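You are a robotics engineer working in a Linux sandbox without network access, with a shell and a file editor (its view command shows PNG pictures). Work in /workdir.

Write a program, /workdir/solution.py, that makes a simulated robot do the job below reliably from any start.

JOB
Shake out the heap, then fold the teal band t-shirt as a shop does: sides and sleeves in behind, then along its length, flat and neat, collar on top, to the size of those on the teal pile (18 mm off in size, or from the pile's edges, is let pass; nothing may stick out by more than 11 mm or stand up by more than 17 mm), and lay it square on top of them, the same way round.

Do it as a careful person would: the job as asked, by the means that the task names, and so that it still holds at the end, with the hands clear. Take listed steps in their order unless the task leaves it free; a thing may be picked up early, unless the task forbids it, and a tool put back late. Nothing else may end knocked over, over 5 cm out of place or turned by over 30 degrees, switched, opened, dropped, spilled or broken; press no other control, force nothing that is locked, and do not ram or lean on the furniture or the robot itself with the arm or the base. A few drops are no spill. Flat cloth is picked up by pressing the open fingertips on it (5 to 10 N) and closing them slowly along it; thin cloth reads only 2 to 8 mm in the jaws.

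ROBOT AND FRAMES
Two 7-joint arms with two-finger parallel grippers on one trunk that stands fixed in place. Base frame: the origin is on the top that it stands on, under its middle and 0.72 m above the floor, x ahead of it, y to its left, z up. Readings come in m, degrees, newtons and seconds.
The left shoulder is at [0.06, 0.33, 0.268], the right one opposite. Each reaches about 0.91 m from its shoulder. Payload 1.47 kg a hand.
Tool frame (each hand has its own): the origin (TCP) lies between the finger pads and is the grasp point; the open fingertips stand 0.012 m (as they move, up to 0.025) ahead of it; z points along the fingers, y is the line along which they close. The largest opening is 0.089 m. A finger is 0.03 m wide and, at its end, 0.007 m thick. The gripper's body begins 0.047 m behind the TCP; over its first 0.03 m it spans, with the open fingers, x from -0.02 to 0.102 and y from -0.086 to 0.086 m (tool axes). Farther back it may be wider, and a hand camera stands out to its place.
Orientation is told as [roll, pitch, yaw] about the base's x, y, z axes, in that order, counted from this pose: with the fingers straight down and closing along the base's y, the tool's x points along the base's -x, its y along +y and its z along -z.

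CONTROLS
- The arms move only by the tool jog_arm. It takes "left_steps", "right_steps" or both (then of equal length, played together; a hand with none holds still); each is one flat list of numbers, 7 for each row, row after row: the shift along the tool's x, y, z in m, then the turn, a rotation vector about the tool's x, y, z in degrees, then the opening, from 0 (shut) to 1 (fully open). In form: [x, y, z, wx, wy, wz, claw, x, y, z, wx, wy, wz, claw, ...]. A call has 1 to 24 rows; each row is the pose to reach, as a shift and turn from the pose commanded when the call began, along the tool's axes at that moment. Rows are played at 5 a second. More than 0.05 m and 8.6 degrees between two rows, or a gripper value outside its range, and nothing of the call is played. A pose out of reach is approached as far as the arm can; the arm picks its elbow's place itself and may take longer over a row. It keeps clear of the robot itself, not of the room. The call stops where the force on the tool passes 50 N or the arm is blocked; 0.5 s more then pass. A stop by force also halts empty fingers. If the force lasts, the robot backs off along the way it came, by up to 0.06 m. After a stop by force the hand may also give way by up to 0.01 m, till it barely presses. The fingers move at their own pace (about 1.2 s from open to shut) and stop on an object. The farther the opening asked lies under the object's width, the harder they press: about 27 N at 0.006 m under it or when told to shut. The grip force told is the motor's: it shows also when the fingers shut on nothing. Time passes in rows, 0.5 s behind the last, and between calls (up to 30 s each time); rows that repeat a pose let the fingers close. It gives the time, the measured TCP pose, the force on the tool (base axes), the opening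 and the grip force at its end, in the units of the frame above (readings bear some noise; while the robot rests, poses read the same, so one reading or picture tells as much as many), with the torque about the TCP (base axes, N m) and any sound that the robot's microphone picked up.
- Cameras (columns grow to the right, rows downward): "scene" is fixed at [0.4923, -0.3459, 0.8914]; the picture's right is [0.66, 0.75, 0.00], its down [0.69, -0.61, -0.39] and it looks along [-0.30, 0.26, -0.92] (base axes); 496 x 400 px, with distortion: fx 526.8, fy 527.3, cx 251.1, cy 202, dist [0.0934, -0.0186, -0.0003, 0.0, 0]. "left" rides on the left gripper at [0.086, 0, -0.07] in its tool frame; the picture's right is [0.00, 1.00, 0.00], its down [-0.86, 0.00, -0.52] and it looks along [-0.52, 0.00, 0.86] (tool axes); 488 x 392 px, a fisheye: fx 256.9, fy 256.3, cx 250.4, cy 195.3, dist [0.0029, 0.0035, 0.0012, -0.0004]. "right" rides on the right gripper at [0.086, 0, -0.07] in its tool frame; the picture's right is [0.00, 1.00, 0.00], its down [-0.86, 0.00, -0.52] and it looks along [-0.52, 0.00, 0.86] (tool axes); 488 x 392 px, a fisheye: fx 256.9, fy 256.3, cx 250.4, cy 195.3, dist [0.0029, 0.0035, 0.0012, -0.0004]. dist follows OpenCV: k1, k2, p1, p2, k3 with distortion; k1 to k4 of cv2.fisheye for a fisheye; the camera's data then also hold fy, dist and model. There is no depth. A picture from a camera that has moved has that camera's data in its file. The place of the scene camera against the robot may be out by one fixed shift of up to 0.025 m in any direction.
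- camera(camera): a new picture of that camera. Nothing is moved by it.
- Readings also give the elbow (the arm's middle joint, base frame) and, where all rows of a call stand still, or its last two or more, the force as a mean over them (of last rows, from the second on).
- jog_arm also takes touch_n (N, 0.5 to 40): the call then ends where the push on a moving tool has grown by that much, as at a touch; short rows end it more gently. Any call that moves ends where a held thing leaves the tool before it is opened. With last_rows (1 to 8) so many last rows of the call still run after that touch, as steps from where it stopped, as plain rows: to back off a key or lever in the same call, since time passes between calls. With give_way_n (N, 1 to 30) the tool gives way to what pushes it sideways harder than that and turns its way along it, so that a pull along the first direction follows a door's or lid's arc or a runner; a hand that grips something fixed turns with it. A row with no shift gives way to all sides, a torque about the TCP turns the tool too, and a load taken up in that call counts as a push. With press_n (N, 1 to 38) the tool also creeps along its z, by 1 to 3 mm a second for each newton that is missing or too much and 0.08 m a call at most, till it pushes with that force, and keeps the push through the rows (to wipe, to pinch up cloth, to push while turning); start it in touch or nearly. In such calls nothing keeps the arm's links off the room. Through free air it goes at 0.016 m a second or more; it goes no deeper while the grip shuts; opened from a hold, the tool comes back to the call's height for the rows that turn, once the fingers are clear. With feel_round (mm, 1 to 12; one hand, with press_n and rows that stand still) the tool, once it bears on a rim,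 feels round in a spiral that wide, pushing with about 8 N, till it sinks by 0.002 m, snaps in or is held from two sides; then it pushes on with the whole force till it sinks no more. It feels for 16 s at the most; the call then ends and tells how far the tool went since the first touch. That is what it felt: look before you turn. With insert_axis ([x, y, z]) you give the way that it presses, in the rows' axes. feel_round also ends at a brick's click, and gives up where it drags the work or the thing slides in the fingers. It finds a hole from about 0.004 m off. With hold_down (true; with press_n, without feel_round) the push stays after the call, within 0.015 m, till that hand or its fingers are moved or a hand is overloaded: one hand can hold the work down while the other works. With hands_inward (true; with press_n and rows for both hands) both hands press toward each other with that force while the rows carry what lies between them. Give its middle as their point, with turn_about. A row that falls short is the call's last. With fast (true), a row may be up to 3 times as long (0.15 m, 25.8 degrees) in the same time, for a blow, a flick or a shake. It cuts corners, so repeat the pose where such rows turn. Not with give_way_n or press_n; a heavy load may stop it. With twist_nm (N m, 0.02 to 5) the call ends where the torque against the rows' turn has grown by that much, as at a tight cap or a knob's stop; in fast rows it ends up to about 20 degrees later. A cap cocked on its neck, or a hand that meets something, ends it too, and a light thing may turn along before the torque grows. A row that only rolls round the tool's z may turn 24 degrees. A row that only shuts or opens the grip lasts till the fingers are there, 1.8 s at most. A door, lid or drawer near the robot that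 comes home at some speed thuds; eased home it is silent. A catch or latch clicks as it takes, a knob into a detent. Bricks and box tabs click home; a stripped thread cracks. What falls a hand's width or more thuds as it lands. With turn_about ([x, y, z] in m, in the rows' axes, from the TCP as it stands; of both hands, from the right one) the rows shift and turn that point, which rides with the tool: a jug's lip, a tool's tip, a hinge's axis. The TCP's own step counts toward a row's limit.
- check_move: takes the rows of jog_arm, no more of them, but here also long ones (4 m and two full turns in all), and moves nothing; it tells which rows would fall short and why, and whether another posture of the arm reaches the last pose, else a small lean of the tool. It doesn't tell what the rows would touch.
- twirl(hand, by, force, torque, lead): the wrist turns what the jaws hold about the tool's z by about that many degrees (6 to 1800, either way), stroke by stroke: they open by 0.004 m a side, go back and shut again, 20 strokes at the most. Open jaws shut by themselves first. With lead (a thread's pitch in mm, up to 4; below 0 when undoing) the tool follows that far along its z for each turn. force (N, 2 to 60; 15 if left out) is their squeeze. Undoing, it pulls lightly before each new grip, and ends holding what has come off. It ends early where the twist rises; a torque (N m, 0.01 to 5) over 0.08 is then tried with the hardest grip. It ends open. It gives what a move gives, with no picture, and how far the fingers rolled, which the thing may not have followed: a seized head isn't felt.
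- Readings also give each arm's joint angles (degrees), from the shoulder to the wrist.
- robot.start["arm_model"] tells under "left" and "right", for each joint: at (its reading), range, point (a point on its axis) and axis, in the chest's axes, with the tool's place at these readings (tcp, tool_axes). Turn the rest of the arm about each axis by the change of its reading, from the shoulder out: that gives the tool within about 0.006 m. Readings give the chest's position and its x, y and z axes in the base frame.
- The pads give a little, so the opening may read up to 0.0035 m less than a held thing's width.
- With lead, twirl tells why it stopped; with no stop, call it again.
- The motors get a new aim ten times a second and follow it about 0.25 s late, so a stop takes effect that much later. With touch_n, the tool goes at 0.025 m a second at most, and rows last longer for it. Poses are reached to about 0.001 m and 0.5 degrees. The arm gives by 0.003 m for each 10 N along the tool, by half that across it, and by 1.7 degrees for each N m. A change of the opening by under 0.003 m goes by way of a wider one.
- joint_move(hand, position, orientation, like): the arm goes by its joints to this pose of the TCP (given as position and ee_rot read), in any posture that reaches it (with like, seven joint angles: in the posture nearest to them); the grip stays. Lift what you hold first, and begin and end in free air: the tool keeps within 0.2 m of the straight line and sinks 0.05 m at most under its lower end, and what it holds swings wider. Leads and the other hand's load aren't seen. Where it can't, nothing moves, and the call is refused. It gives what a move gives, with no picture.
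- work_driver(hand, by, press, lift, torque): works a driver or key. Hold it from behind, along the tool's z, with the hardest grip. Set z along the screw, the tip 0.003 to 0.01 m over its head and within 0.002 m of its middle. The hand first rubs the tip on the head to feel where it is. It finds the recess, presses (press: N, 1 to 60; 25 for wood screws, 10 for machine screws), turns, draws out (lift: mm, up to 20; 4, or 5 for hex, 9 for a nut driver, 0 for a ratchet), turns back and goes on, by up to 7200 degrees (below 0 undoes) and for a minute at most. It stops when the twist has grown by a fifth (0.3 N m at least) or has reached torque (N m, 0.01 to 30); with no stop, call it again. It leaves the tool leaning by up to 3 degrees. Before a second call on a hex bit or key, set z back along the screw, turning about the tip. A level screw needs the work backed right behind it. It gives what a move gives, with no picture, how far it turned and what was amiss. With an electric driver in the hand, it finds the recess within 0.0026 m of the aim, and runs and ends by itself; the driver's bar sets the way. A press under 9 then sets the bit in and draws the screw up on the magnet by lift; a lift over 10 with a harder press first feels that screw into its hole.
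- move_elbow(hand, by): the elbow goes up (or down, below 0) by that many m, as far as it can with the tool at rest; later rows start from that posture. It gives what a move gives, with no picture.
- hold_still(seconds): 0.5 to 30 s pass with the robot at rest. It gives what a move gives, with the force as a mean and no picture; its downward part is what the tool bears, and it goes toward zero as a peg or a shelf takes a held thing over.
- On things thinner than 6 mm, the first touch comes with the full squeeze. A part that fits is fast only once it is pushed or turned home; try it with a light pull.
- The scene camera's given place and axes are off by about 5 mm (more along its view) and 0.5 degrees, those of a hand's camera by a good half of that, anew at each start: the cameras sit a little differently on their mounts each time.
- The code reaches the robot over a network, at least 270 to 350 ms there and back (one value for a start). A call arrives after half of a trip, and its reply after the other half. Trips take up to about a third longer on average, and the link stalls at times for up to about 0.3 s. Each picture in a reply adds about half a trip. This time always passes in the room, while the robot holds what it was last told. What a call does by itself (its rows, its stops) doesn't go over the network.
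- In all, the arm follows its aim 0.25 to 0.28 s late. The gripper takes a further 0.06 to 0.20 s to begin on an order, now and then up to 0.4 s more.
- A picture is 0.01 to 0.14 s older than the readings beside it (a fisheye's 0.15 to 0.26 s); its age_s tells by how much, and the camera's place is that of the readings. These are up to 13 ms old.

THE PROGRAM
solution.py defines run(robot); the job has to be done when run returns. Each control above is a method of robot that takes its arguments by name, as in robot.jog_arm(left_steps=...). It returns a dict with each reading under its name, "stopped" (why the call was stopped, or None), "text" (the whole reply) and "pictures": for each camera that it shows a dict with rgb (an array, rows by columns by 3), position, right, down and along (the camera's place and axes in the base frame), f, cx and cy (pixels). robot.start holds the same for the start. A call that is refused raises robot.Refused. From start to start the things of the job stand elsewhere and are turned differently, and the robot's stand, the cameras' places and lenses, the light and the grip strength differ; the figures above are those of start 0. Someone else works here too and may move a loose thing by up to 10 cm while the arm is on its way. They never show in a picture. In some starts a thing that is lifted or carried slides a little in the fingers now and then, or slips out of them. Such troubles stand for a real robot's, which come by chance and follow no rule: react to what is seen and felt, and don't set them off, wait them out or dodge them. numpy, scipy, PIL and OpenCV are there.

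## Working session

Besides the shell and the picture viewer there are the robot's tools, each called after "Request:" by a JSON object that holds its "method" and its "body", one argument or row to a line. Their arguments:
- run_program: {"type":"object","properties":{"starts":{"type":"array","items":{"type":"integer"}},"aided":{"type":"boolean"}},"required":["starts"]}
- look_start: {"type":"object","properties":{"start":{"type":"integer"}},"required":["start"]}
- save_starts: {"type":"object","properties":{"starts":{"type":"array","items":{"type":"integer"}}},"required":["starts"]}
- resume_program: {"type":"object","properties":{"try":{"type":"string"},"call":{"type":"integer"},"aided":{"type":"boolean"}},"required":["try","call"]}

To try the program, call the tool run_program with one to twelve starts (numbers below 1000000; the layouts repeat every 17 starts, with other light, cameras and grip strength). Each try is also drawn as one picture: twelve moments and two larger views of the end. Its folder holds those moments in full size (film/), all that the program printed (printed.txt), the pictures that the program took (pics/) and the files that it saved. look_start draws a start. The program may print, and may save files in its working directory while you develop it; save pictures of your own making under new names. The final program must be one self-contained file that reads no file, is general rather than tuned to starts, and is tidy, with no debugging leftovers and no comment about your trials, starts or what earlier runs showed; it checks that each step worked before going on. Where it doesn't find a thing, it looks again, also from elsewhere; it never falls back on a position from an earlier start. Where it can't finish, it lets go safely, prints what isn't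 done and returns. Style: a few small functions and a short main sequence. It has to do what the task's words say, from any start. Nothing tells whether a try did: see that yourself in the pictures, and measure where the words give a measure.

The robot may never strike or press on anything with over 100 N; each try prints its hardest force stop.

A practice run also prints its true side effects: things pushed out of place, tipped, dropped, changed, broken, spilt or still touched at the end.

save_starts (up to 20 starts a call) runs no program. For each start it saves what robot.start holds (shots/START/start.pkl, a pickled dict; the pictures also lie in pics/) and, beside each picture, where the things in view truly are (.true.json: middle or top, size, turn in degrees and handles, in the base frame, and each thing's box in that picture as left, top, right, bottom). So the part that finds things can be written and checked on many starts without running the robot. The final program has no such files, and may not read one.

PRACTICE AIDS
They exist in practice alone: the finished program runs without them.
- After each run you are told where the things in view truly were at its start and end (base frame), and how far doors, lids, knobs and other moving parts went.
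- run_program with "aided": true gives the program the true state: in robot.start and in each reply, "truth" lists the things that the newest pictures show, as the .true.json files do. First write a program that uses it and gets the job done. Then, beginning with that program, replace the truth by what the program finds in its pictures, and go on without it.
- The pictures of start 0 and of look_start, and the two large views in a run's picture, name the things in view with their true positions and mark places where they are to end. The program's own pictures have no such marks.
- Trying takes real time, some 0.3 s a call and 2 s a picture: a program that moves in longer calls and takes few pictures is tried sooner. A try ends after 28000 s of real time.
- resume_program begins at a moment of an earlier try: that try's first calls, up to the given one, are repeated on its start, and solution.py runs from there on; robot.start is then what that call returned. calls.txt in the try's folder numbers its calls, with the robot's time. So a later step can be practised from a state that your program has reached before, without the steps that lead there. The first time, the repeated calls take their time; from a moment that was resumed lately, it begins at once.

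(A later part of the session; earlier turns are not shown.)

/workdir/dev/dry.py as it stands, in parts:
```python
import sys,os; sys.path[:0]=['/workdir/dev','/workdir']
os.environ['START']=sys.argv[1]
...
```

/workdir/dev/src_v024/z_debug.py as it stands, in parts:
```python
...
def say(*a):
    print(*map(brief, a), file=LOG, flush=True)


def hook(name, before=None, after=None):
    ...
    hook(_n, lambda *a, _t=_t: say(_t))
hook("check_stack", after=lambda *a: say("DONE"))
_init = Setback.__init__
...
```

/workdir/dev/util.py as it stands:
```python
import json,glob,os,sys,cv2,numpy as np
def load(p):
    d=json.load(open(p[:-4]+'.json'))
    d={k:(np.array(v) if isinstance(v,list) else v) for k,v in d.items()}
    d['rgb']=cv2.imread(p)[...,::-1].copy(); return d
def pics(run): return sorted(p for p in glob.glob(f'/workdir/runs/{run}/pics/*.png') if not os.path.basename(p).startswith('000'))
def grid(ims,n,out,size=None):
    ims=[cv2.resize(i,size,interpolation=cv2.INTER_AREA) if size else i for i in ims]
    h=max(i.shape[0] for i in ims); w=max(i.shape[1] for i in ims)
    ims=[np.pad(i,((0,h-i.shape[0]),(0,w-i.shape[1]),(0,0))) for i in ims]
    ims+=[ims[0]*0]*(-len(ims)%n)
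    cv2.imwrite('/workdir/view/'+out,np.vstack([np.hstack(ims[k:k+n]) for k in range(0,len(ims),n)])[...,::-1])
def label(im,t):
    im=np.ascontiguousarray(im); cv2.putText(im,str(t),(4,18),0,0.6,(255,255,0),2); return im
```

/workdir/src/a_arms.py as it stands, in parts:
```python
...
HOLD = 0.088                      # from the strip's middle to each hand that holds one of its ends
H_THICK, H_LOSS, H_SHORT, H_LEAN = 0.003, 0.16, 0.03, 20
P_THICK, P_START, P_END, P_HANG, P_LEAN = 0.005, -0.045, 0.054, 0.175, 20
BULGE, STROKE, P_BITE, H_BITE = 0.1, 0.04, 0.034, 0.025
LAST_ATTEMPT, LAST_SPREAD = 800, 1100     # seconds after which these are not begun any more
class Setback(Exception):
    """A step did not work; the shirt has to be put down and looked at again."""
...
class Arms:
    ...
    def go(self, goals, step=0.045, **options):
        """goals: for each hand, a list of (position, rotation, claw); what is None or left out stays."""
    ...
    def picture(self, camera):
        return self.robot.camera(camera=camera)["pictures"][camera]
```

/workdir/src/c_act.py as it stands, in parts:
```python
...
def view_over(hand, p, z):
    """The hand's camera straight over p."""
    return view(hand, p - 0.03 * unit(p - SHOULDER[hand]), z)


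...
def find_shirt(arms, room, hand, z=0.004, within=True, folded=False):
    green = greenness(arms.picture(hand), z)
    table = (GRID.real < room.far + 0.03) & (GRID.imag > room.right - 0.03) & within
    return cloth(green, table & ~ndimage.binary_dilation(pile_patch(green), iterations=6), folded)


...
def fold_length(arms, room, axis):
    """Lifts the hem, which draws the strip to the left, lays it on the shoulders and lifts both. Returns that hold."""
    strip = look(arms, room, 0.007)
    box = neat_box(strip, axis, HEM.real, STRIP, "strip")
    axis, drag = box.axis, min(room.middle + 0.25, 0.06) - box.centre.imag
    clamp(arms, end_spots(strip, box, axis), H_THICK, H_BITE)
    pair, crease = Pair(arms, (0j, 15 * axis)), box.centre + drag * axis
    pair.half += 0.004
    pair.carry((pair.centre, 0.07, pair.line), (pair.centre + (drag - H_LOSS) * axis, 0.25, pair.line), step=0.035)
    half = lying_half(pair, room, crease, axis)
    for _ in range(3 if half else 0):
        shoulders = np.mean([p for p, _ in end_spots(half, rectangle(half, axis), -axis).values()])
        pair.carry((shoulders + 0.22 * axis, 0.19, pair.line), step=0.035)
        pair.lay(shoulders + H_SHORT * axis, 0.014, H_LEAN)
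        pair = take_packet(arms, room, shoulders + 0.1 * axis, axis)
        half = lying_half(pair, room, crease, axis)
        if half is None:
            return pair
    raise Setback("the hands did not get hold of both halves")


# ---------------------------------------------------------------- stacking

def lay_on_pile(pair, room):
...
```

```bash
cd /workdir; export OMP_NUM_THREADS=1 OPENBLAS_NUM_THREADS=1; python - <<'E'
import sys; sys.path.insert(0,'/workdir/dev'); from sub import sub
sub('src/c_act.py',[('''        if half is None:
            return pair
    raise Setback("the hands did not get hold of both halves")
''','''        if half is None:
            hanging = find_shirt(arms, room, "left")
            if hanging is None or hanging.area < 0.036:
                return pair
            break
    raise Setback("the hands did not get hold of both halves")
''')])
sub('src/a_arms.py',[("0.005, -0.045, 0.054, 0.175, 20","0.005, -0.035, 0.034, 0.18, 20"),("0.1, 0.04, 0.034, 0.025","0.1, 0.04, 0.038, 0.03"),("0.003, 0.16, 0.03, 20","0.003, 0.16, 0.035, 20")])
sub('src/z_debug.py',[('hook("check_stack", after','''hook("find_shirt", after=lambda r, *a, **k: say("  area", r and r.area))
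hook("brush_off", lambda arms, strokes: abs(strokes["left"]) > 0.03 and arms.picture("left"))
hook("pat_flat", lambda arms, pile: (arms.go({"left": [view_over("left", pile.centre, 0.32)]}), arms.picture("left")))
hook("check_stack", after''')])
E
sh dev/build.sh; for s in 58 14 3; do python dev/dry.py $s | tail -12; done
```

```text
SIDE call 52 t 113
FOLD call 63 t 135
STRIP beyond 0.0033 fill 1.000 call 69 t 148
  !! arms close call 70 row 2 0.043 [0.46 0.09 0.09] [0.29 0.1  0.09]
  !! arms close call 71 row 0 0.041 [0.46 0.11 0.02] [0.29 0.11 0.02]
  !! IK call 76 row 5 left [ 0.49  -0.173  0.097] 0.006 1.1 [ 56.  73. -11.  23.  -2.  99.  51.]
PACKET beyond 0.0000 fill 0.990 call 78 t 167
  !! arms close call 83 row 5 0.044 [0.46 0.03 0.26] [0.29 0.03 0.26]
PAT call 89 t 194
STACK beyond 0.0003 fill 1.010 call 94 t 214
DONE call 94 t 214
time 213.50000000000003
SIDE call 52 t 113
FOLD call 63 t 135
STRIP beyond 0.0037 fill 0.999 call 69 t 148
  !! arms close call 70 row 2 0.043 [0.46 0.11 0.09] [0.29 0.11 0.09]
  !! arms close call 71 row 0 0.041 [0.46 0.12 0.02] [0.29 0.12 0.02]
  !! IK call 76 row 5 left [ 0.49  -0.172  0.097] 0.006 1.0 [ 56.  73. -11.  23.  -2.  99.  51.]
PACKET beyond 0.0000 fill 0.990 call 78 t 167
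  !! arms close call 83 row 5 0.044 [0.46 0.03 0.26] [0.29 0.03 0.26]
PAT call 89 t 196
STACK beyond 0.0003 fill 1.009 call 94 t 216
DONE call 94 t 216
time 215.70000000000002
Traceback (most recent call last):
  File "/workdir/dev/dry.py", line 6, in <module>
    far,right,pc,yaw=LAY[start%17]; pa=np.exp(1j*np.radians(yaw-90))
                     ~~~^^^^^^^^^^
KeyError: 3
```

Request:
{"method": "run_program", "body": {
  "starts": [85,86,87,88,89,90,92,94,95,96,99,101],
  "aided": true
}}

```text
start 85: the program ran to its end; ended at 486 s after 185 calls; force stops 0; side effects: none; picture: runs/032_start85/film.png
truly, at the start (base frame, m): teal band t-shirt middle [0.406, -0.232, 0.035], its own corners (two of the hem, then the upper outer ends) [[0.325, -0.228, 0.002], [0.401, -0.209, 0.001], [0.423, -0.33, 0.001], [0.344, -0.159, 0.003]], the middle of its top edge [0.499, -0.283, 0.002], 17% lying open; folded teal t-shirt middle [0.367, 0.268, 0.031], turned 93.0 degrees
truly, at the end (base frame, m): teal band t-shirt middle [0.341, -0.141, 0.004], its own corners (two of the hem, then the upper outer ends) [[0.479, 0.12, 0.002], [0.263, 0.106, 0.007], [0.356, -0.256, 0.011], [0.569, -0.262, -0.015]], the middle of its top edge [0.304, -0.359, 0.002], 77% lying open; folded teal t-shirt middle [0.366, 0.268, 0.031], turned 92.0 degrees; folded teal t-shirt middle [0.368, 0.263, 0.01], turned 91.0 degrees
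truly, parts that move: office chair seat turns from 0 (shut) to 90 (open) degrees: 0 at the start, 0 to 0 on the way, 0 at the end
Not done, the shirt is not neatly on the pile: the shirt does not come to lie flat.

start 86: the program ran to its end; ended at 396 s after 154 calls; force stops 0; side effects: none; picture: runs/032_start86/film.png
truly, at the start (base frame, m): teal band t-shirt middle [0.527, -0.137, 0.035], its own corners (two of the hem, then the upper outer ends) [[0.448, -0.117, 0.002], [0.527, -0.114, 0.001], [0.523, -0.237, 0.001], [0.482, -0.054, 0.003]], the middle of its top edge [0.607, -0.206, 0.002], 17% lying open; folded teal t-shirt middle [0.412, 0.301, 0.031], turned 95.0 degrees; folded teal t-shirt middle [0.411, 0.294, 0.01], turned 93.0 degrees
truly, at the end (base frame, m): teal band t-shirt middle [0.363, -0.065, 0.012], its own corners (two of the hem, then the upper outer ends) [[0.303, -0.173, 0.009], [0.412, -0.161, 0.009], [0.319, -0.09, 0.022], [0.419, -0.1, 0.006]], the middle of its top edge [0.371, -0.191, 0.002], 27% lying open; folded teal t-shirt middle [0.412, 0.301, 0.031], turned 95.0 degrees; folded teal t-shirt middle [0.411, 0.294, 0.01], turned 93.0 degrees
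Not done, the shirt is not neatly on the pile: the left hand fell short.

start 87: the program ran to its end; ended at 471 s after 175 calls; force stops 0; side effects: none; picture: runs/032_start87/film.png
truly, at the start (base frame, m): teal band t-shirt middle [0.47, -0.147, 0.035], its own corners (two of the hem, then the upper outer ends) [[0.39, -0.135, 0.002], [0.467, -0.124, 0.001], [0.476, -0.247, 0.001], [0.417, -0.068, 0.003]], the middle of its top edge [0.557, -0.208, 0.002], 17% lying open; folded teal t-shirt middle [0.371, 0.262, 0.031], turned 76.0 degrees; folded teal t-shirt middle [0.373, 0.262, 0.01], turned 74.0 degrees
truly, at the end (base frame, m): teal band t-shirt middle [0.379, -0.128, 0.006], its own corners (two of the hem, then the upper outer ends) [[0.485, -0.385, 0.011], [0.214, -0.284, 0.019], [0.168, -0.08, 0.019], [0.636, -0.043, -0.037]], the middle of its top edge [0.425, -0.082, 0.002], 71% lying open; folded teal t-shirt middle [0.371, 0.262, 0.031], turned 76.0 degrees; folded teal t-shirt middle [0.373, 0.262, 0.01], turned 74.0 degrees
truly, parts that move: office chair seat turns from 0 (shut) to 90 (open) degrees: 0 at the start, 0 to 0 on the way, 0 at the end
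Not done, the shirt is not neatly on the pile: the shirt does not come to lie flat.

start 88: the program ran to its end; ended at 22 s after 13 calls; force stops 0; side effects: none; picture: runs/032_start88/film.png
truly, at the start (base frame, m): teal band t-shirt middle [0.269, 0.019, 0.035], its own corners (two of the hem, then the upper outer ends) [[0.192, -0.007, 0.002], [0.256, 0.038, 0.001], [0.32, -0.067, 0.001], [0.186, 0.064, 0.003]], the middle of its top edge [0.374, 0.004, 0.002], 17% lying open
truly, at the end (base frame, m): teal band t-shirt middle [0.269, 0.019, 0.035], its own corners (two of the hem, then the upper outer ends) [[0.192, -0.007, 0.002], [0.256, 0.038, 0.001], [0.32, -0.067, 0.001], [0.186, 0.064, 0.003]], the middle of its top edge [0.374, 0.004, 0.002], 17% lying open
Not done, the shirt was not touched: the pile is not in sight.

start 89: the program ran to its end; ended at 386 s after 147 calls; force stops 0; side effects: none; picture: runs/032_start89/film.png
truly, at the start (base frame, m): teal band t-shirt middle [0.409, -0.328, 0.035], its own corners (two of the hem, then the upper outer ends) [[0.338, -0.291, 0.002], [0.414, -0.306, 0.001], [0.383, -0.425, 0.001], [0.384, -0.237, 0.003]], the middle of its top edge [0.472, -0.414, 0.002], 17% lying open; folded teal t-shirt middle [0.358, 0.209, 0.031], turned 105.0 degrees; folded teal t-shirt middle [0.359, 0.2, 0.01], turned 102.0 degrees
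truly, at the end (base frame, m): teal band t-shirt middle [0.368, 0.217, 0.054], its own corners (two of the hem, then the upper outer ends) [[0.272, 0.101, 0.046], [0.248, 0.249, 0.053], [0.377, 0.184, 0.046], [0.346, 0.259, 0.065]], the middle of its top edge [0.255, 0.187, 0.053], 27% lying open; folded teal t-shirt middle [0.358, 0.209, 0.031], turned 105.0 degrees; folded teal t-shirt middle [0.359, 0.2, 0.01], turned 102.0 degrees; green jack plug middle [0.359, 0.44, 0.007], turned 180.0 degrees; red jack plug middle [0.392, 0.44, 0.007], turned -180.0 degrees
truly, parts that move: office chair seat turns from 0 (shut) to 90 (open) degrees: 0 at the start, 0 to 0 on the way, 0 at the end

start 90: the program ran to its end; ended at 505 s after 186 calls; force stops 0; side effects: none; picture: runs/032_start90/film.png
truly, at the start (base frame, m): teal band t-shirt middle [0.525, -0.114, 0.035], its own corners (two of the hem, then the upper outer ends) [[0.448, -0.09, 0.002], [0.526, -0.091, 0.001], [0.516, -0.214, 0.001], [0.485, -0.029, 0.003]], the middle of its top edge [0.601, -0.188, 0.002], 17% lying open
truly, at the end (base frame, m): teal band t-shirt middle [0.354, -0.068, 0.013], its own corners (two of the hem, then the upper outer ends) [[0.325, -0.178, 0.009], [0.409, -0.175, 0.008], [0.303, -0.083, 0.017], [0.407, -0.109, 0.011]], the middle of its top edge [0.359, -0.191, 0.005], 27% lying open; folded teal t-shirt middle [0.417, 0.356, 0.031], turned 111.0 degrees; folded teal t-shirt middle [0.419, 0.35, 0.01], turned 108.0 degrees
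Not done, the shirt is not neatly on the pile: the left hand fell short.

start 92: the program ran to its end; ended at 456 s after 171 calls; force stops 0; side effects: none; picture: runs/032_start92/film.png
truly, at the start (base frame, m): teal band t-shirt middle [0.576, -0.214, 0.035], its own corners (two of the hem, then the upper outer ends) [[0.497, -0.199, 0.002], [0.575, -0.191, 0.001], [0.579, -0.314, 0.001], [0.526, -0.134, 0.003]], the middle of its top edge [0.661, -0.279, 0.002], 17% lying open; folded teal t-shirt middle [0.455, 0.291, 0.031], turned 80.0 degrees; folded teal t-shirt middle [0.457, 0.294, 0.01], turned 78.0 degrees
truly, at the end (base frame, m): teal band t-shirt middle [0.364, -0.076, 0.011], its own corners (two of the hem, then the upper outer ends) [[0.312, -0.177, 0.012], [0.4, -0.19, 0.007], [0.326, -0.089, 0.011], [0.412, -0.115, 0.006]], the middle of its top edge [0.362, -0.202, 0.002], 27% lying open; folded teal t-shirt middle [0.455, 0.291, 0.031], turned 80.0 degrees; folded teal t-shirt middle [0.457, 0.294, 0.01], turned 78.0 degrees
Not done, the shirt is not neatly on the pile: the left hand fell short.

start 94: the program ran to its end; ended at 507 s after 184 calls; force stops 0; side effects: none; picture: runs/032_start94/film.png
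truly, at the start (base frame, m): teal band t-shirt middle [0.617, -0.155, 0.035], its own corners (two of the hem, then the upper outer ends) [[0.536, -0.16, 0.002], [0.609, -0.133, 0.001], [0.644, -0.251, 0.001], [0.548, -0.09, 0.003]], the middle of its top edge [0.714, -0.196, 0.002], 17% lying open; folded teal t-shirt middle [0.54, 0.341, 0.031], turned 106.0 degrees; folded teal t-shirt middle [0.541, 0.332, 0.01], turned 103.0 degrees
truly, at the end (base frame, m): teal band t-shirt middle [0.384, -0.093, 0.006], its own corners (two of the hem, then the upper outer ends) [[0.508, 0.142, 0.015], [0.292, 0.151, 0.004], [0.402, -0.214, 0.011], [0.597, -0.179, 0.013]], the middle of its top edge [0.35, -0.304, 0.002], 74% lying open
Not done, the shirt is not neatly on the pile: the shirt does not come to lie flat.

start 95: the program ran to its end; ended at 409 s after 154 calls; force stops 0; side effects: none; picture: runs/032_start95/film.png
truly, at the start (base frame, m): teal band t-shirt middle [0.608, -0.146, 0.035], its own corners (two of the hem, then the upper outer ends) [[0.527, -0.15, 0.002], [0.601, -0.124, 0.001], [0.634, -0.243, 0.001], [0.54, -0.08, 0.003]], the middle of its top edge [0.705, -0.189, 0.002], 17% lying open
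truly, at the end (base frame, m): teal band t-shirt middle [0.367, -0.078, 0.012], its own corners (two of the hem, then the upper outer ends) [[0.333, -0.178, 0.015], [0.418, -0.163, 0.019], [0.325, -0.103, 0.023], [0.407, -0.108, 0.009]], the middle of its top edge [0.373, -0.209, 0.002], 28% lying open
Not done, the shirt is not neatly on the pile: the left hand fell short.

start 96: the program ran to its end; ended at 450 s after 174 calls; force stops 0; side effects: none; picture: runs/032_start96/film.png
truly, at the start (base frame, m): teal band t-shirt middle [0.419, -0.175, 0.035], its own corners (two of the hem, then the upper outer ends) [[0.338, -0.171, 0.002], [0.414, -0.152, 0.001], [0.436, -0.273, 0.001], [0.357, -0.103, 0.003]], the middle of its top edge [0.512, -0.226, 0.002], 17% lying open
truly, at the end (base frame, m): teal band t-shirt middle [0.311, 0.304, 0.055], its own corners (two of the hem, then the upper outer ends) [[0.19, 0.294, 0.055], [0.206, 0.369, 0.052], [0.282, 0.333, 0.051], [0.306, 0.368, 0.056]], the middle of its top edge [0.222, 0.332, 0.048], 26% lying open; folded teal t-shirt middle [0.317, 0.296, 0.031], turned 74.0 degrees; folded teal t-shirt middle [0.319, 0.294, 0.01], turned 71.0 degrees
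truly, parts that move: office chair seat turns from 0 (shut) to 90 (open) degrees: 0 at the start, 0 to 0 on the way, 0 at the end
Not done, the shirt is not neatly on the pile: stopped in row 2 (left hand): the arm was blocked (arm near the other arm); the commanded pose is now the measured one.

start 99: the program ran to its end; ended at 554 s after 201 calls; force stops 0; side effects: none; picture: runs/032_start99/film.png
truly, at the start (base frame, m): teal band t-shirt middle [0.628, -0.122, 0.035], its own corners (two of the hem, then the upper outer ends) [[0.548, -0.114, 0.002], [0.625, -0.1, 0.001], [0.64, -0.222, 0.001], [0.571, -0.047, 0.003]], the middle of its top edge [0.718, -0.179, 0.002], 17% lying open; folded teal t-shirt middle [0.557, 0.3, 0.031], turned 97.0 degrees; folded teal t-shirt middle [0.557, 0.291, 0.01], turned 95.0 degrees
truly, at the end (base frame, m): teal band t-shirt middle [0.3, -0.072, 0.007], its own corners (two of the hem, then the upper outer ends) [[0.44, -0.082, 0.001], [0.262, 0.15, 0.002], [0.474, 0.091, 0.003], [0.211, -0.343, 0.002]], the middle of its top edge [0.413, -0.182, 0.003], 57% lying open
truly, parts that move: office chair seat turns from 0 (shut) to 90 (open) degrees: 0 at the start, 0 to 0 on the way, 0 at the end
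Not done, the shirt is not neatly on the pile: the shirt does not come to lie flat.

start 101: the program ran to its end; ended at 365 s after 136 calls; force stops 0; side effects: none; picture: runs/032_start101/film.png
truly, at the start (base frame, m): teal band t-shirt middle [0.338, -0.304, 0.035], its own corners (two of the hem, then the upper outer ends) [[0.266, -0.268, 0.002], [0.343, -0.281, 0.001], [0.314, -0.401, 0.001], [0.312, -0.213, 0.003]], the middle of its top edge [0.402, -0.389, 0.002], 17% lying open; folded teal t-shirt middle [0.319, 0.206, 0.031], turned 75.0 degrees; folded teal t-shirt middle [0.321, 0.204, 0.01], turned 72.0 degrees
truly, at the end (base frame, m): teal band t-shirt middle [0.32, 0.207, 0.052], its own corners (two of the hem, then the upper outer ends) [[0.192, 0.191, 0.056], [0.264, 0.301, 0.051], [0.303, 0.225, 0.047], [0.318, 0.274, 0.055]], the middle of its top edge [0.226, 0.258, 0.052], 26% lying open; folded teal t-shirt middle [0.319, 0.206, 0.031], turned 75.0 degrees; folded teal t-shirt middle [0.32, 0.205, 0.01], turned 73.0 degrees; green jack plug middle [0.309, 0.49, 0.007], turned 180.0 degrees; green jack plug middle [0.275, 0.49, 0.007], turned -180.0 degrees
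truly, parts that move: office chair seat turns from 0 (shut) to 90 (open) degrees: 0 at the start, 0 to 0 on the way, 0 at the end
Not done, the shirt is not neatly on the pile: the shirt does not lie square on the pile.
```

```bash
cd /workdir; export OMP_NUM_THREADS=1 OPENBLAS_NUM_THREADS=1; python dev/acts.py 032; H=1 N=6 python dev/top.py 032; cat dev/acts.py dev/states.py dev/fin.py dev/lg.py
```

```text
032_start85 SHAKE@6 SIDE@46 SHAKE@62 CORNERS@104 CORNERS@120 SIDE@136 SIDE@152 SIDE@168 SETBACK@180(the shirt does not come to lie flat)
032_start86 SHAKE@6 CORNERS@46 CORNERS@62 CORNERS@78 CORNERS@94 SIDE@110 FOLD@126 STRIP@137 SETBACK@149(the left hand fell short) SETBACK@150(the left hand fell short)
032_start87 SHAKE@6 SIDE@46 SIDE@62 SIDE@78 SIDE@94 CORNERS@110 CORNERS@126 CORNERS@142 CORNERS@158 SETBACK@170(the shirt does not come to lie flat)
032_start88 SETBACK@12(the pile is not in sight)
032_start89 SHAKE@6 CORNERS@46 SIDE@62 SIDE@78 FOLD@94 STRIP@105 PACKET@121 PAT@139 STACK@146 DONE@146
032_start90 SHAKE@6 CORNERS@46 SIDE@62 CORNERS@78 CORNERS@94 CORNERS@110 CORNERS@126 SIDE@142 FOLD@158 STRIP@169 SETBACK@181(the left hand fell short) SETBACK@182(the left hand fell short)
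032_start92 SHAKE@6 CORNERS@46 CORNERS@62 SETBACK@69(the fingers took no cloth) CORNERS@79 CORNERS@95 SIDE@111 SIDE@127 FOLD@143 STRIP@154 SETBACK@166(the left hand fell short) SETBACK@167(the left hand fell short)
032_start94 SHAKE@6 ENDSHAKE@46 CORNERS@87 CORNERS@103 CORNERS@119 CORNERS@135 SIDE@151 SIDE@167 SETBACK@179(the shirt does not come to lie flat)
032_start95 SHAKE@6 CORNERS@46 CORNERS@62 CORNERS@78 CORNERS@94 SIDE@110 FOLD@126 STRIP@137 SETBACK@149(the left hand fell short) SETBACK@150(the left hand fell short)
032_start96 SHAKE@6 CORNERS@46 CORNERS@62 SIDE@78 SIDE@94 SIDE@110 FOLD@126 STRIP@137 PACKET@153 SETBACK@169(stopped in row 2 (left hand): the arm was blocked (a)
032_start99 SHAKE@6 CORNERS@46 SETBACK@53(the fingers took no cloth) CORNERS@63 CORNERS@79 CORNERS@95 CORNERS@111 CORNERS@127 CORNERS@143 ENDSHAKE@159 SETBACK@196(the shirt does not come to lie flat)
032_start101 SHAKE@6 SIDE@46 SIDE@62 FOLD@78 STRIP@89 PACKET@105 PAT@123 STACK@130 SETBACK@130(the shirt does not lie square on the pile)
import sys,re,glob
for d in sorted(glob.glob(f'/workdir/runs/{sys.argv[1]}_start*'),key=lambda s:int(s.split('start')[1])):
    out=[];t=0;n=0
    for l in open(d+'/log.txt'):
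        m=re.search(r't=(\d+\.\d) #(\d+)',l)
        if m: t=float(m[1]);n=int(m[2])
        if re.match('SHAKE|SIDE|CORNERS|TUCK|STRIP|PACKET|SETBACK|[A-Z]{3,}',l) and not l.startswith(('SEEN','ROOM')):
            w=l.split()[0]; out.append(f'{w}@{n}'+('('+l[8:60].strip()+')' if w=='SETBACK' else ''))
    print(d.split('/')[-1],' '.join(out))
import sys,re; sys.path[:0]=['/workdir/dev','/workdir']
from m2 import *
import data
run=sys.argv[1]; rows=[]; N=int(os.environ.get('N',6)); skip=int(os.environ.get('SKIP',0))
for s in sys.argv[2:]:
    row=[analyse(st.p,st.room,st.tag+' '+st.act,st.truth) for st in data.states(f'{run}_start{s}')[skip:][:int(os.environ.get('MAX',99))]]
    rows+=[row[k:k+N] for k in range(0,len(row),N)]
n=max(map(len,rows)); w=int(min(400,2000/n))
grid([i for r in rows for i in r+[rows[0][0]*0]*(n-len(r))],n,'a.png',(w,int(w*360/430)))
import sys,re; sys.path[:0]=['/workdir/dev','/workdir']
from util import *
import solution as S
def px(z): c=(S.CORNER-z)/S.CELL; return np.array([c.imag,c.real]).T
ims=[]
for s in sys.argv[2:]:
    run=f'{sys.argv[1]}_start{s}'; ps=pics(run); k=-1; row=[]; pile=None
    for l in open(f'/workdir/runs/{run}/log.txt'):
        if ' camera ' in l: k+=1
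        if l.startswith('  pile'): pile=eval(l[7:])
        m=re.match(r'(STRIP|PACKET|STACK) (\{.*?\})',l)
        if m:
            b=eval(m[2]); z={'STRIP':.007,'PACKET':.016,'STACK':.055}[m[1]]; x,y=px(b['centre']).astype(int); w=135 if m[1]=='STRIP' else 85
            for kk in ([k-1,k] if m[1]=='STACK' else [k]):
                im=(255*(S.from_above(load(ps[kk]),z)/255.)**0.7).astype('u1'); im=cv2.resize(im[y-85:y+85,x-w:x+w],None,fx=2.5,fy=2.5,interpolation=cv2.INTER_CUBIC)
                for bb,col in [(b,(255,0,0))]+([(pile,(255,255,255))] if m[1]=='STACK' else []):
                    c=np.array([1+1j,1-1j,-1-1j,-1+1j])/2; c=bb['centre']+bb['axis']*(c.real*bb['length']+1j*c.imag*bb['width'])
                    cv2.polylines(im,[((px(c)-[x-w,y-85]+.3)*2.5).astype('i4')],1,col,1)
                if m[1]=='STRIP' and row: ims.append(np.hstack(row)); row=[]
                row.append(label(im,'%s %s %.0fx%.0f'%(s,m[1],b['length']*1e3,b['width']*1e3)))
    if row: ims.append(np.hstack(row))
if not os.environ.get('ALL'): ims=[i for i in ims if i.shape[1]>700]
grid(ims,1,'a.png')
import sys,re
run,s,a,b=sys.argv[1:5]; n=0
for l in open(f'/workdir/runs/{run}_start{s}/log.txt'):
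    m=re.search(r'#(\d+)',l)
    if m: n=int(m[1])
    if int(a)<=n<=int(b) and not l.startswith(('ROOM','     truth')) and ' camera' not in l:
        l=re.sub(r'^  \[.*?\] |jog_arm |stopped in |the push on the tool.*?asked|; the commanded.*?one|np.complex128|np.float64','',l.rstrip())
        if len(sys.argv)<6: l=re.sub(r' q\[.*?\]','',l)
        print(re.sub(r'(\d\.\d{3})\d+',r'\1',l).replace(', ',',')[:260])
```

View /workdir/view/a.png

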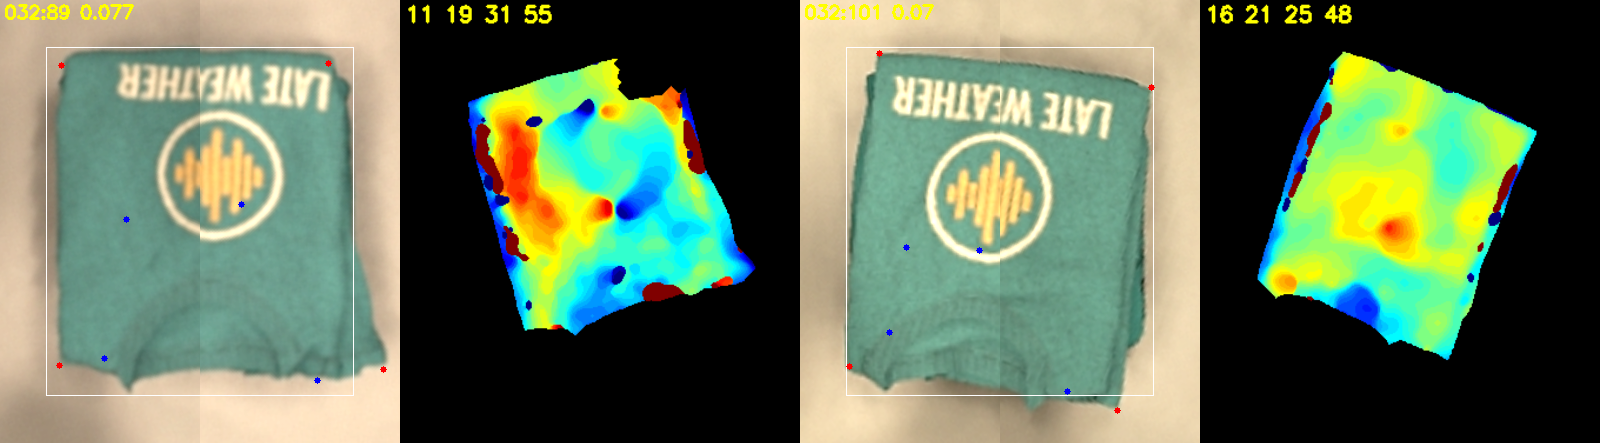

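```bash
cd /workdir; export OMP_NUM_THREADS=1 OPENBLAS_NUM_THREADS=1; python dev/lg.py 032 86 137 150 q| cut -c1-250; for s in 90:169:181 92:154:166 95:137:149; do IFS=: read a b c <<<$s; python dev/lg.py 032 $a $b $b | grep STRIP | cut -c1-150;  python dev/lg.py 032 $a $((c-2)) $c q | cut -c1-220; done; python dev/lg.py 032 96 153 174 q | cut -c1-240; tail -3 runs/032_start99/log.txt | cut -c1-60
```

```text
t=361.9 #137 1   L [0.295,0.330,0.423] F[0.0,0.1,0.5] w88.5 q[0,-52,0,127,0,94,0] R [0.364,-0.152,0.503] F[-0.4,0.2,0.5] w88.8 q[29,-28,1,101,0,92,-1]
  area 0.093
STRIP {'centre': (0.367-0.102j),'axis': (0.017+0.999j),'length': 0.477,'width': 0.198} beyond 0.005 fill 0.985 False [196,198,197,199,197,196,190]
t=364.8 #139 joint_move    R [0.281,0.085,0.164] F[-1.0,0.2,-0.3] w88.8 q[54,6,9,120,-3,57,65]
t=366.9 #140 joint_move    L [0.458,0.082,0.164] F[-0.3,-0.1,-0.2] w88.5 q[27,3,4,125,3,50,28]
t=368.9 #141 6   L [0.459,0.131,0.026] F[0.5,0.5,1.7] w49.4 q[28,16,-2,135,7,28,19] R [0.283,0.133,0.026] F[-1.1,-0.2,1.4] w50.0 q[57,28,8,115,-8,40,72]
t=373.1 #142 11   L [0.459,0.115,0.027] F[1.2,-1.5,3.3] w3.9 q[22,16,4,136,18,25,10] R [0.283,0.118,0.027] F[-1.3,0.3,6.1] w3.8 q[58,28,7,113,-10,47,73]
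t=375.9 #143 10   L [0.460,0.115,0.275] F[-0.3,-0.7,-1.0] w3.5 q[30,-4,-2,114,0,71,27] R [0.278,0.108,0.273] F[0.6,0.1,-0.4] w3.7 q[41,-8,19,121,12,53,55]
t=377.3 #144 3   L [0.462,0.028,0.258] F[0.0,-0.5,0.2] w3.5 q[34,5,3,106,0,69,36] R [0.277,0.024,0.257] F[0.2,0.4,-0.5] w3.7 q[40,-21,13,136,17,53,45]
  area 0.028
t=379.1 #146 2   L [0.458,0.035,0.215] F[-0.4,-0.4,0.5] w3.5 q[33,6,3,112,0,62,36] R [0.274,0.030,0.214] F[-0.1,-0.1,0.1] w3.7 q[40,-18,15,141,18,45,45]
t=382.5 #147 12   L [0.454,-0.158,0.037] F[0.0,0.3,1.1] w3.9 q[53,60,4,56,-15,81,59] R [0.271,-0.154,0.037] F[0.0,0.6,-0.3] w4.2 q[53,-15,-17,173,42,17,-3]
t=385.1 #149 6   L [0.452,-0.191,0.048] F[0.2,0.2,1.8] w35.9 q[57,79,2,20,-13,98,57] R [0.270,-0.194,0.050] F[0.1,0.2,0.2] w35.8 q[38,-25,-15,177,28,24,0] left hand out of reach,approached as far as the arm can: row 3 (row 3: the arm is stretched; sh
SETBACK the left hand fell short
t=386.3 #150 2   L [0.451,-0.191,0.053] F[0.3,-0.8,0.6] w35.9 q[57,78,2,20,-13,99,57] left hand out of reach,approached as far as the arm can: row 2 (row 2: the arm is stretched; short by 0.035 m and 0.0 degrees)
SETBACK the left hand fell short
t=484.9 #179 12   L [0.444,-0.161,0.039] F[-1.9,0.1,0.0] w3.8 q[53,58,5,58,-16,81,60] R [0.259,-0.160,0.037] F[0.8,0.5,1.2] w3.4 q[54,-18,-23,173,25,21,12]
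t=487.6 #181 6   L [0.441,-0.198,0.048] F[-0.3,-0.4,0.5] w35.6 q[58,76,2,25,-12,96,57] R [0.257,-0.201,0.049] F[0.0,-0.1,0.4] w35.9 q[42,-27,-23,177,11,28,13] left hand out of reach,approached as far as the arm can: row 
SETBACK the left hand fell short
t=441.2 #164 12   L [0.449,-0.163,0.038] F[-1.3,0.3,1.8] w4.7 q[55,60,2,55,-13,82,60] R [0.267,-0.156,0.038] F[0.2,-0.2,1.6] w3.6 q[59,-17,-26,174,32,17,3]
t=444.2 #166 6   L [0.448,-0.192,0.045] F[-0.4,-0.2,-1.1] w35.0 q[57,77,1,23,-12,97,58] R [0.267,-0.196,0.050] F[-0.3,-0.3,-1.4] w35.7 q[42,-26,-23,177,18,25,5] left hand out of reach,approached as far as the arm can: ro
SETBACK the left hand fell short
t=394.4 #147 12   L [0.459,-0.148,0.038] F[-0.2,0.0,0.6] w3.1 q[54,58,1,59,-13,79,58] R [0.273,-0.149,0.037] F[0.4,0.9,1.0] w3.7 q[58,-15,-22,172,44,15,-5]
t=397.4 #149 6   L [0.457,-0.186,0.068] F[-0.2,0.3,-0.6] w35.4 q[59,72,-9,28,-3,96,55] R [0.265,-0.189,0.082] F[0.9,-0.6,0.2] w35.5 q[34,-36,-14,178,18,33,9] left hand out of reach,approached as far as the arm can: row 5
SETBACK the left hand fell short
t=403.8 #153 1   L [0.295,0.329,0.425] F[1.0,-0.8,0.8] w89.0 q[0,-52,0,127,0,94,0] R [0.283,-0.106,0.353] F[-1.2,1.1,-0.1] w88.9 q[21,-46,16,136,14,75,-14]
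  area 0.046
PACKET {'centre': (0.312-0.085j),'axis': (0.165+0.986j),'length': 0.242,'width': 0.200} beyond 0.000 fill 0.961 False [186,201,201,201,200,199,190]
t=405.4 #155 1   L [0.287,0.302,0.425] F[-0.6,-0.1,-0.3] w89.0 q[3,-52,2,126,2,96,-2]
  pile {'centre': (0.321+0.298j),'axis': (0.958-0.284j),'length': 0.239,'width': 0.21,'print': (0.013-0.002j)}
t=407.9 #157 joint_move    R [0.222,-0.103,0.166] F[1.0,0.3,0.1] w88.9 q[-5,-53,52,153,41,75,26]
t=410.6 #158 joint_move    L [0.391,-0.146,0.165] F[0.6,0.2,0.5] w89.0 q[56,27,0,91,-3,66,48]
t=413.1 #159 6   L [0.385,-0.195,0.027] F[0.3,1.1,2.7] w58.2 q[58,45,1,85,-5,54,52] R [0.215,-0.149,0.028] F[-0.8,1.6,7.4] w59.2 q[9,-21,49,171,37,32,31]
t=416.7 #160 11   L [0.386,-0.179,0.030] F[-0.5,-1.3,7.2] w8.3 q[62,49,-2,77,-9,66,55] R [0.219,-0.131,0.031] F[-0.4,-2.7,15.1] w7.5 q[13,-19,44,171,46,28,23]
t=418.7 #161 5   L [0.388,-0.130,0.124] F[-0.6,0.3,-0.3] w8.1 q[52,24,2,102,-2,54,46] R [0.215,-0.088,0.122] F[1.0,0.5,-0.1] w6.0 q[14,-37,46,160,33,53,41]
t=420.9 #162 6   L [0.404,0.009,0.260] F[-0.7,-1.0,0.2] w8.1 q[44,-1,-1,113,0,68,34] R [0.230,0.050,0.259] F[0.1,-0.1,-0.9] w6.0 q[1,-22,57,123,20,71,59]
  area None
  area 0.022
t=426.7 #165 15   L [0.496,0.338,0.320] F[-0.1,-0.1,-0.8] w7.7 q[20,-9,-19,111,-3,77,78] R [0.447,0.169,0.320] F[-0.6,0.9,-0.1] w6.0 q[33,42,41,48,-26,96,-15]
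t=428.9 #166 3   L [0.497,0.339,0.246] F[0.3,-0.4,-1.4] w7.7 q[19,-7,-19,121,-2,65,78] R [0.445,0.17,0.244] F[0.1,0.7,0.3] w6.0 q[27,39,41,67,-24,82,-13]
t=433.7 #167 12   L [0.264,0.412,0.081] F[1.3,-1.1,2.5] w7.8 q[29,-86,-76,168,-65,83,94] R [0.205,0.241,0.079] F[1.8,0.6,1.2] w6.0 q[54,41,36,93,-47,66,32]
t=435.9 #169 6  row 2 (left hand): the arm was blocked (arm near the other arm) L [0.264,0.412,0.081] F[0.0,-0.6,0.9] w35.8 q[30,-86,-76,168,-65,83,94] R [0.205,0.240,0.079] F[0.0,0.4,-0.2] w36.0 q[54,41,36,93,-47,66,32] left hand out of re
SETBACK row 2 (left hand): the arm was blocked (arm near the other arm)
t=437.9 #170 2   L [0.262,0.420,0.118] F[-0.6,0.3,-1.0] w35.8 q[30,-87,-67,165,-56,88,94]
t=439.1 #171 2   R [0.198,0.242,0.100] F[0.7,-0.3,-0.2] w36.0 q[54,39,37,92,-46,68,31] right hand out of reach,approached as far as the arm can: row 2 (row 2: the arm would meet the other arm; short by 0.017 m and 0.0 degrees)
t=445.1 #172 22   L [0.295,0.331,0.423] F[-0.6,0.1,-0.3] w88.7 q[77,-68,-23,123,-35,114,50] R [0.293,-0.495,0.426] F[-0.1,0.3,0.1] w88.8 q[-10,-47,-13,125,-13,88,14]
t=447.6 #173 joint_move    L [0.295,0.330,0.423] F[1.2,0.4,1.0] w88.7 q[0,-52,0,127,0,94,0]
t=449.9 #174 joint_move    R [0.295,-0.496,0.423] F[1.2,0.5,-0.1] w88.8 q[-34,-45,-1,126,-1,86,0]
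  [4459] t=551.1 #199 jog_arm 20   L [0.2978, 0.3268, 0.4264
  [4460] t=552.5 #200 joint_move    L [0.2957, 0.3294, 0.424
  [4461] t=553.9 #201 joint_move    R [0.2952, -0.496, 0.423
```

```bash
cd /workdir; export OMP_NUM_THREADS=1 OPENBLAS_NUM_THREADS=1; ALL=1 python dev/fin.py 032 86 89 90 92 95 96 101; python - <<'E'
import cv2
i=cv2.imread('/workdir/view/a.png'); cv2.imwrite('/workdir/view/a.png',cv2.resize(i,None,fx=.6,fy=.6,interpolation=cv2.INTER_AREA))
E
```

```text
(no output)
```

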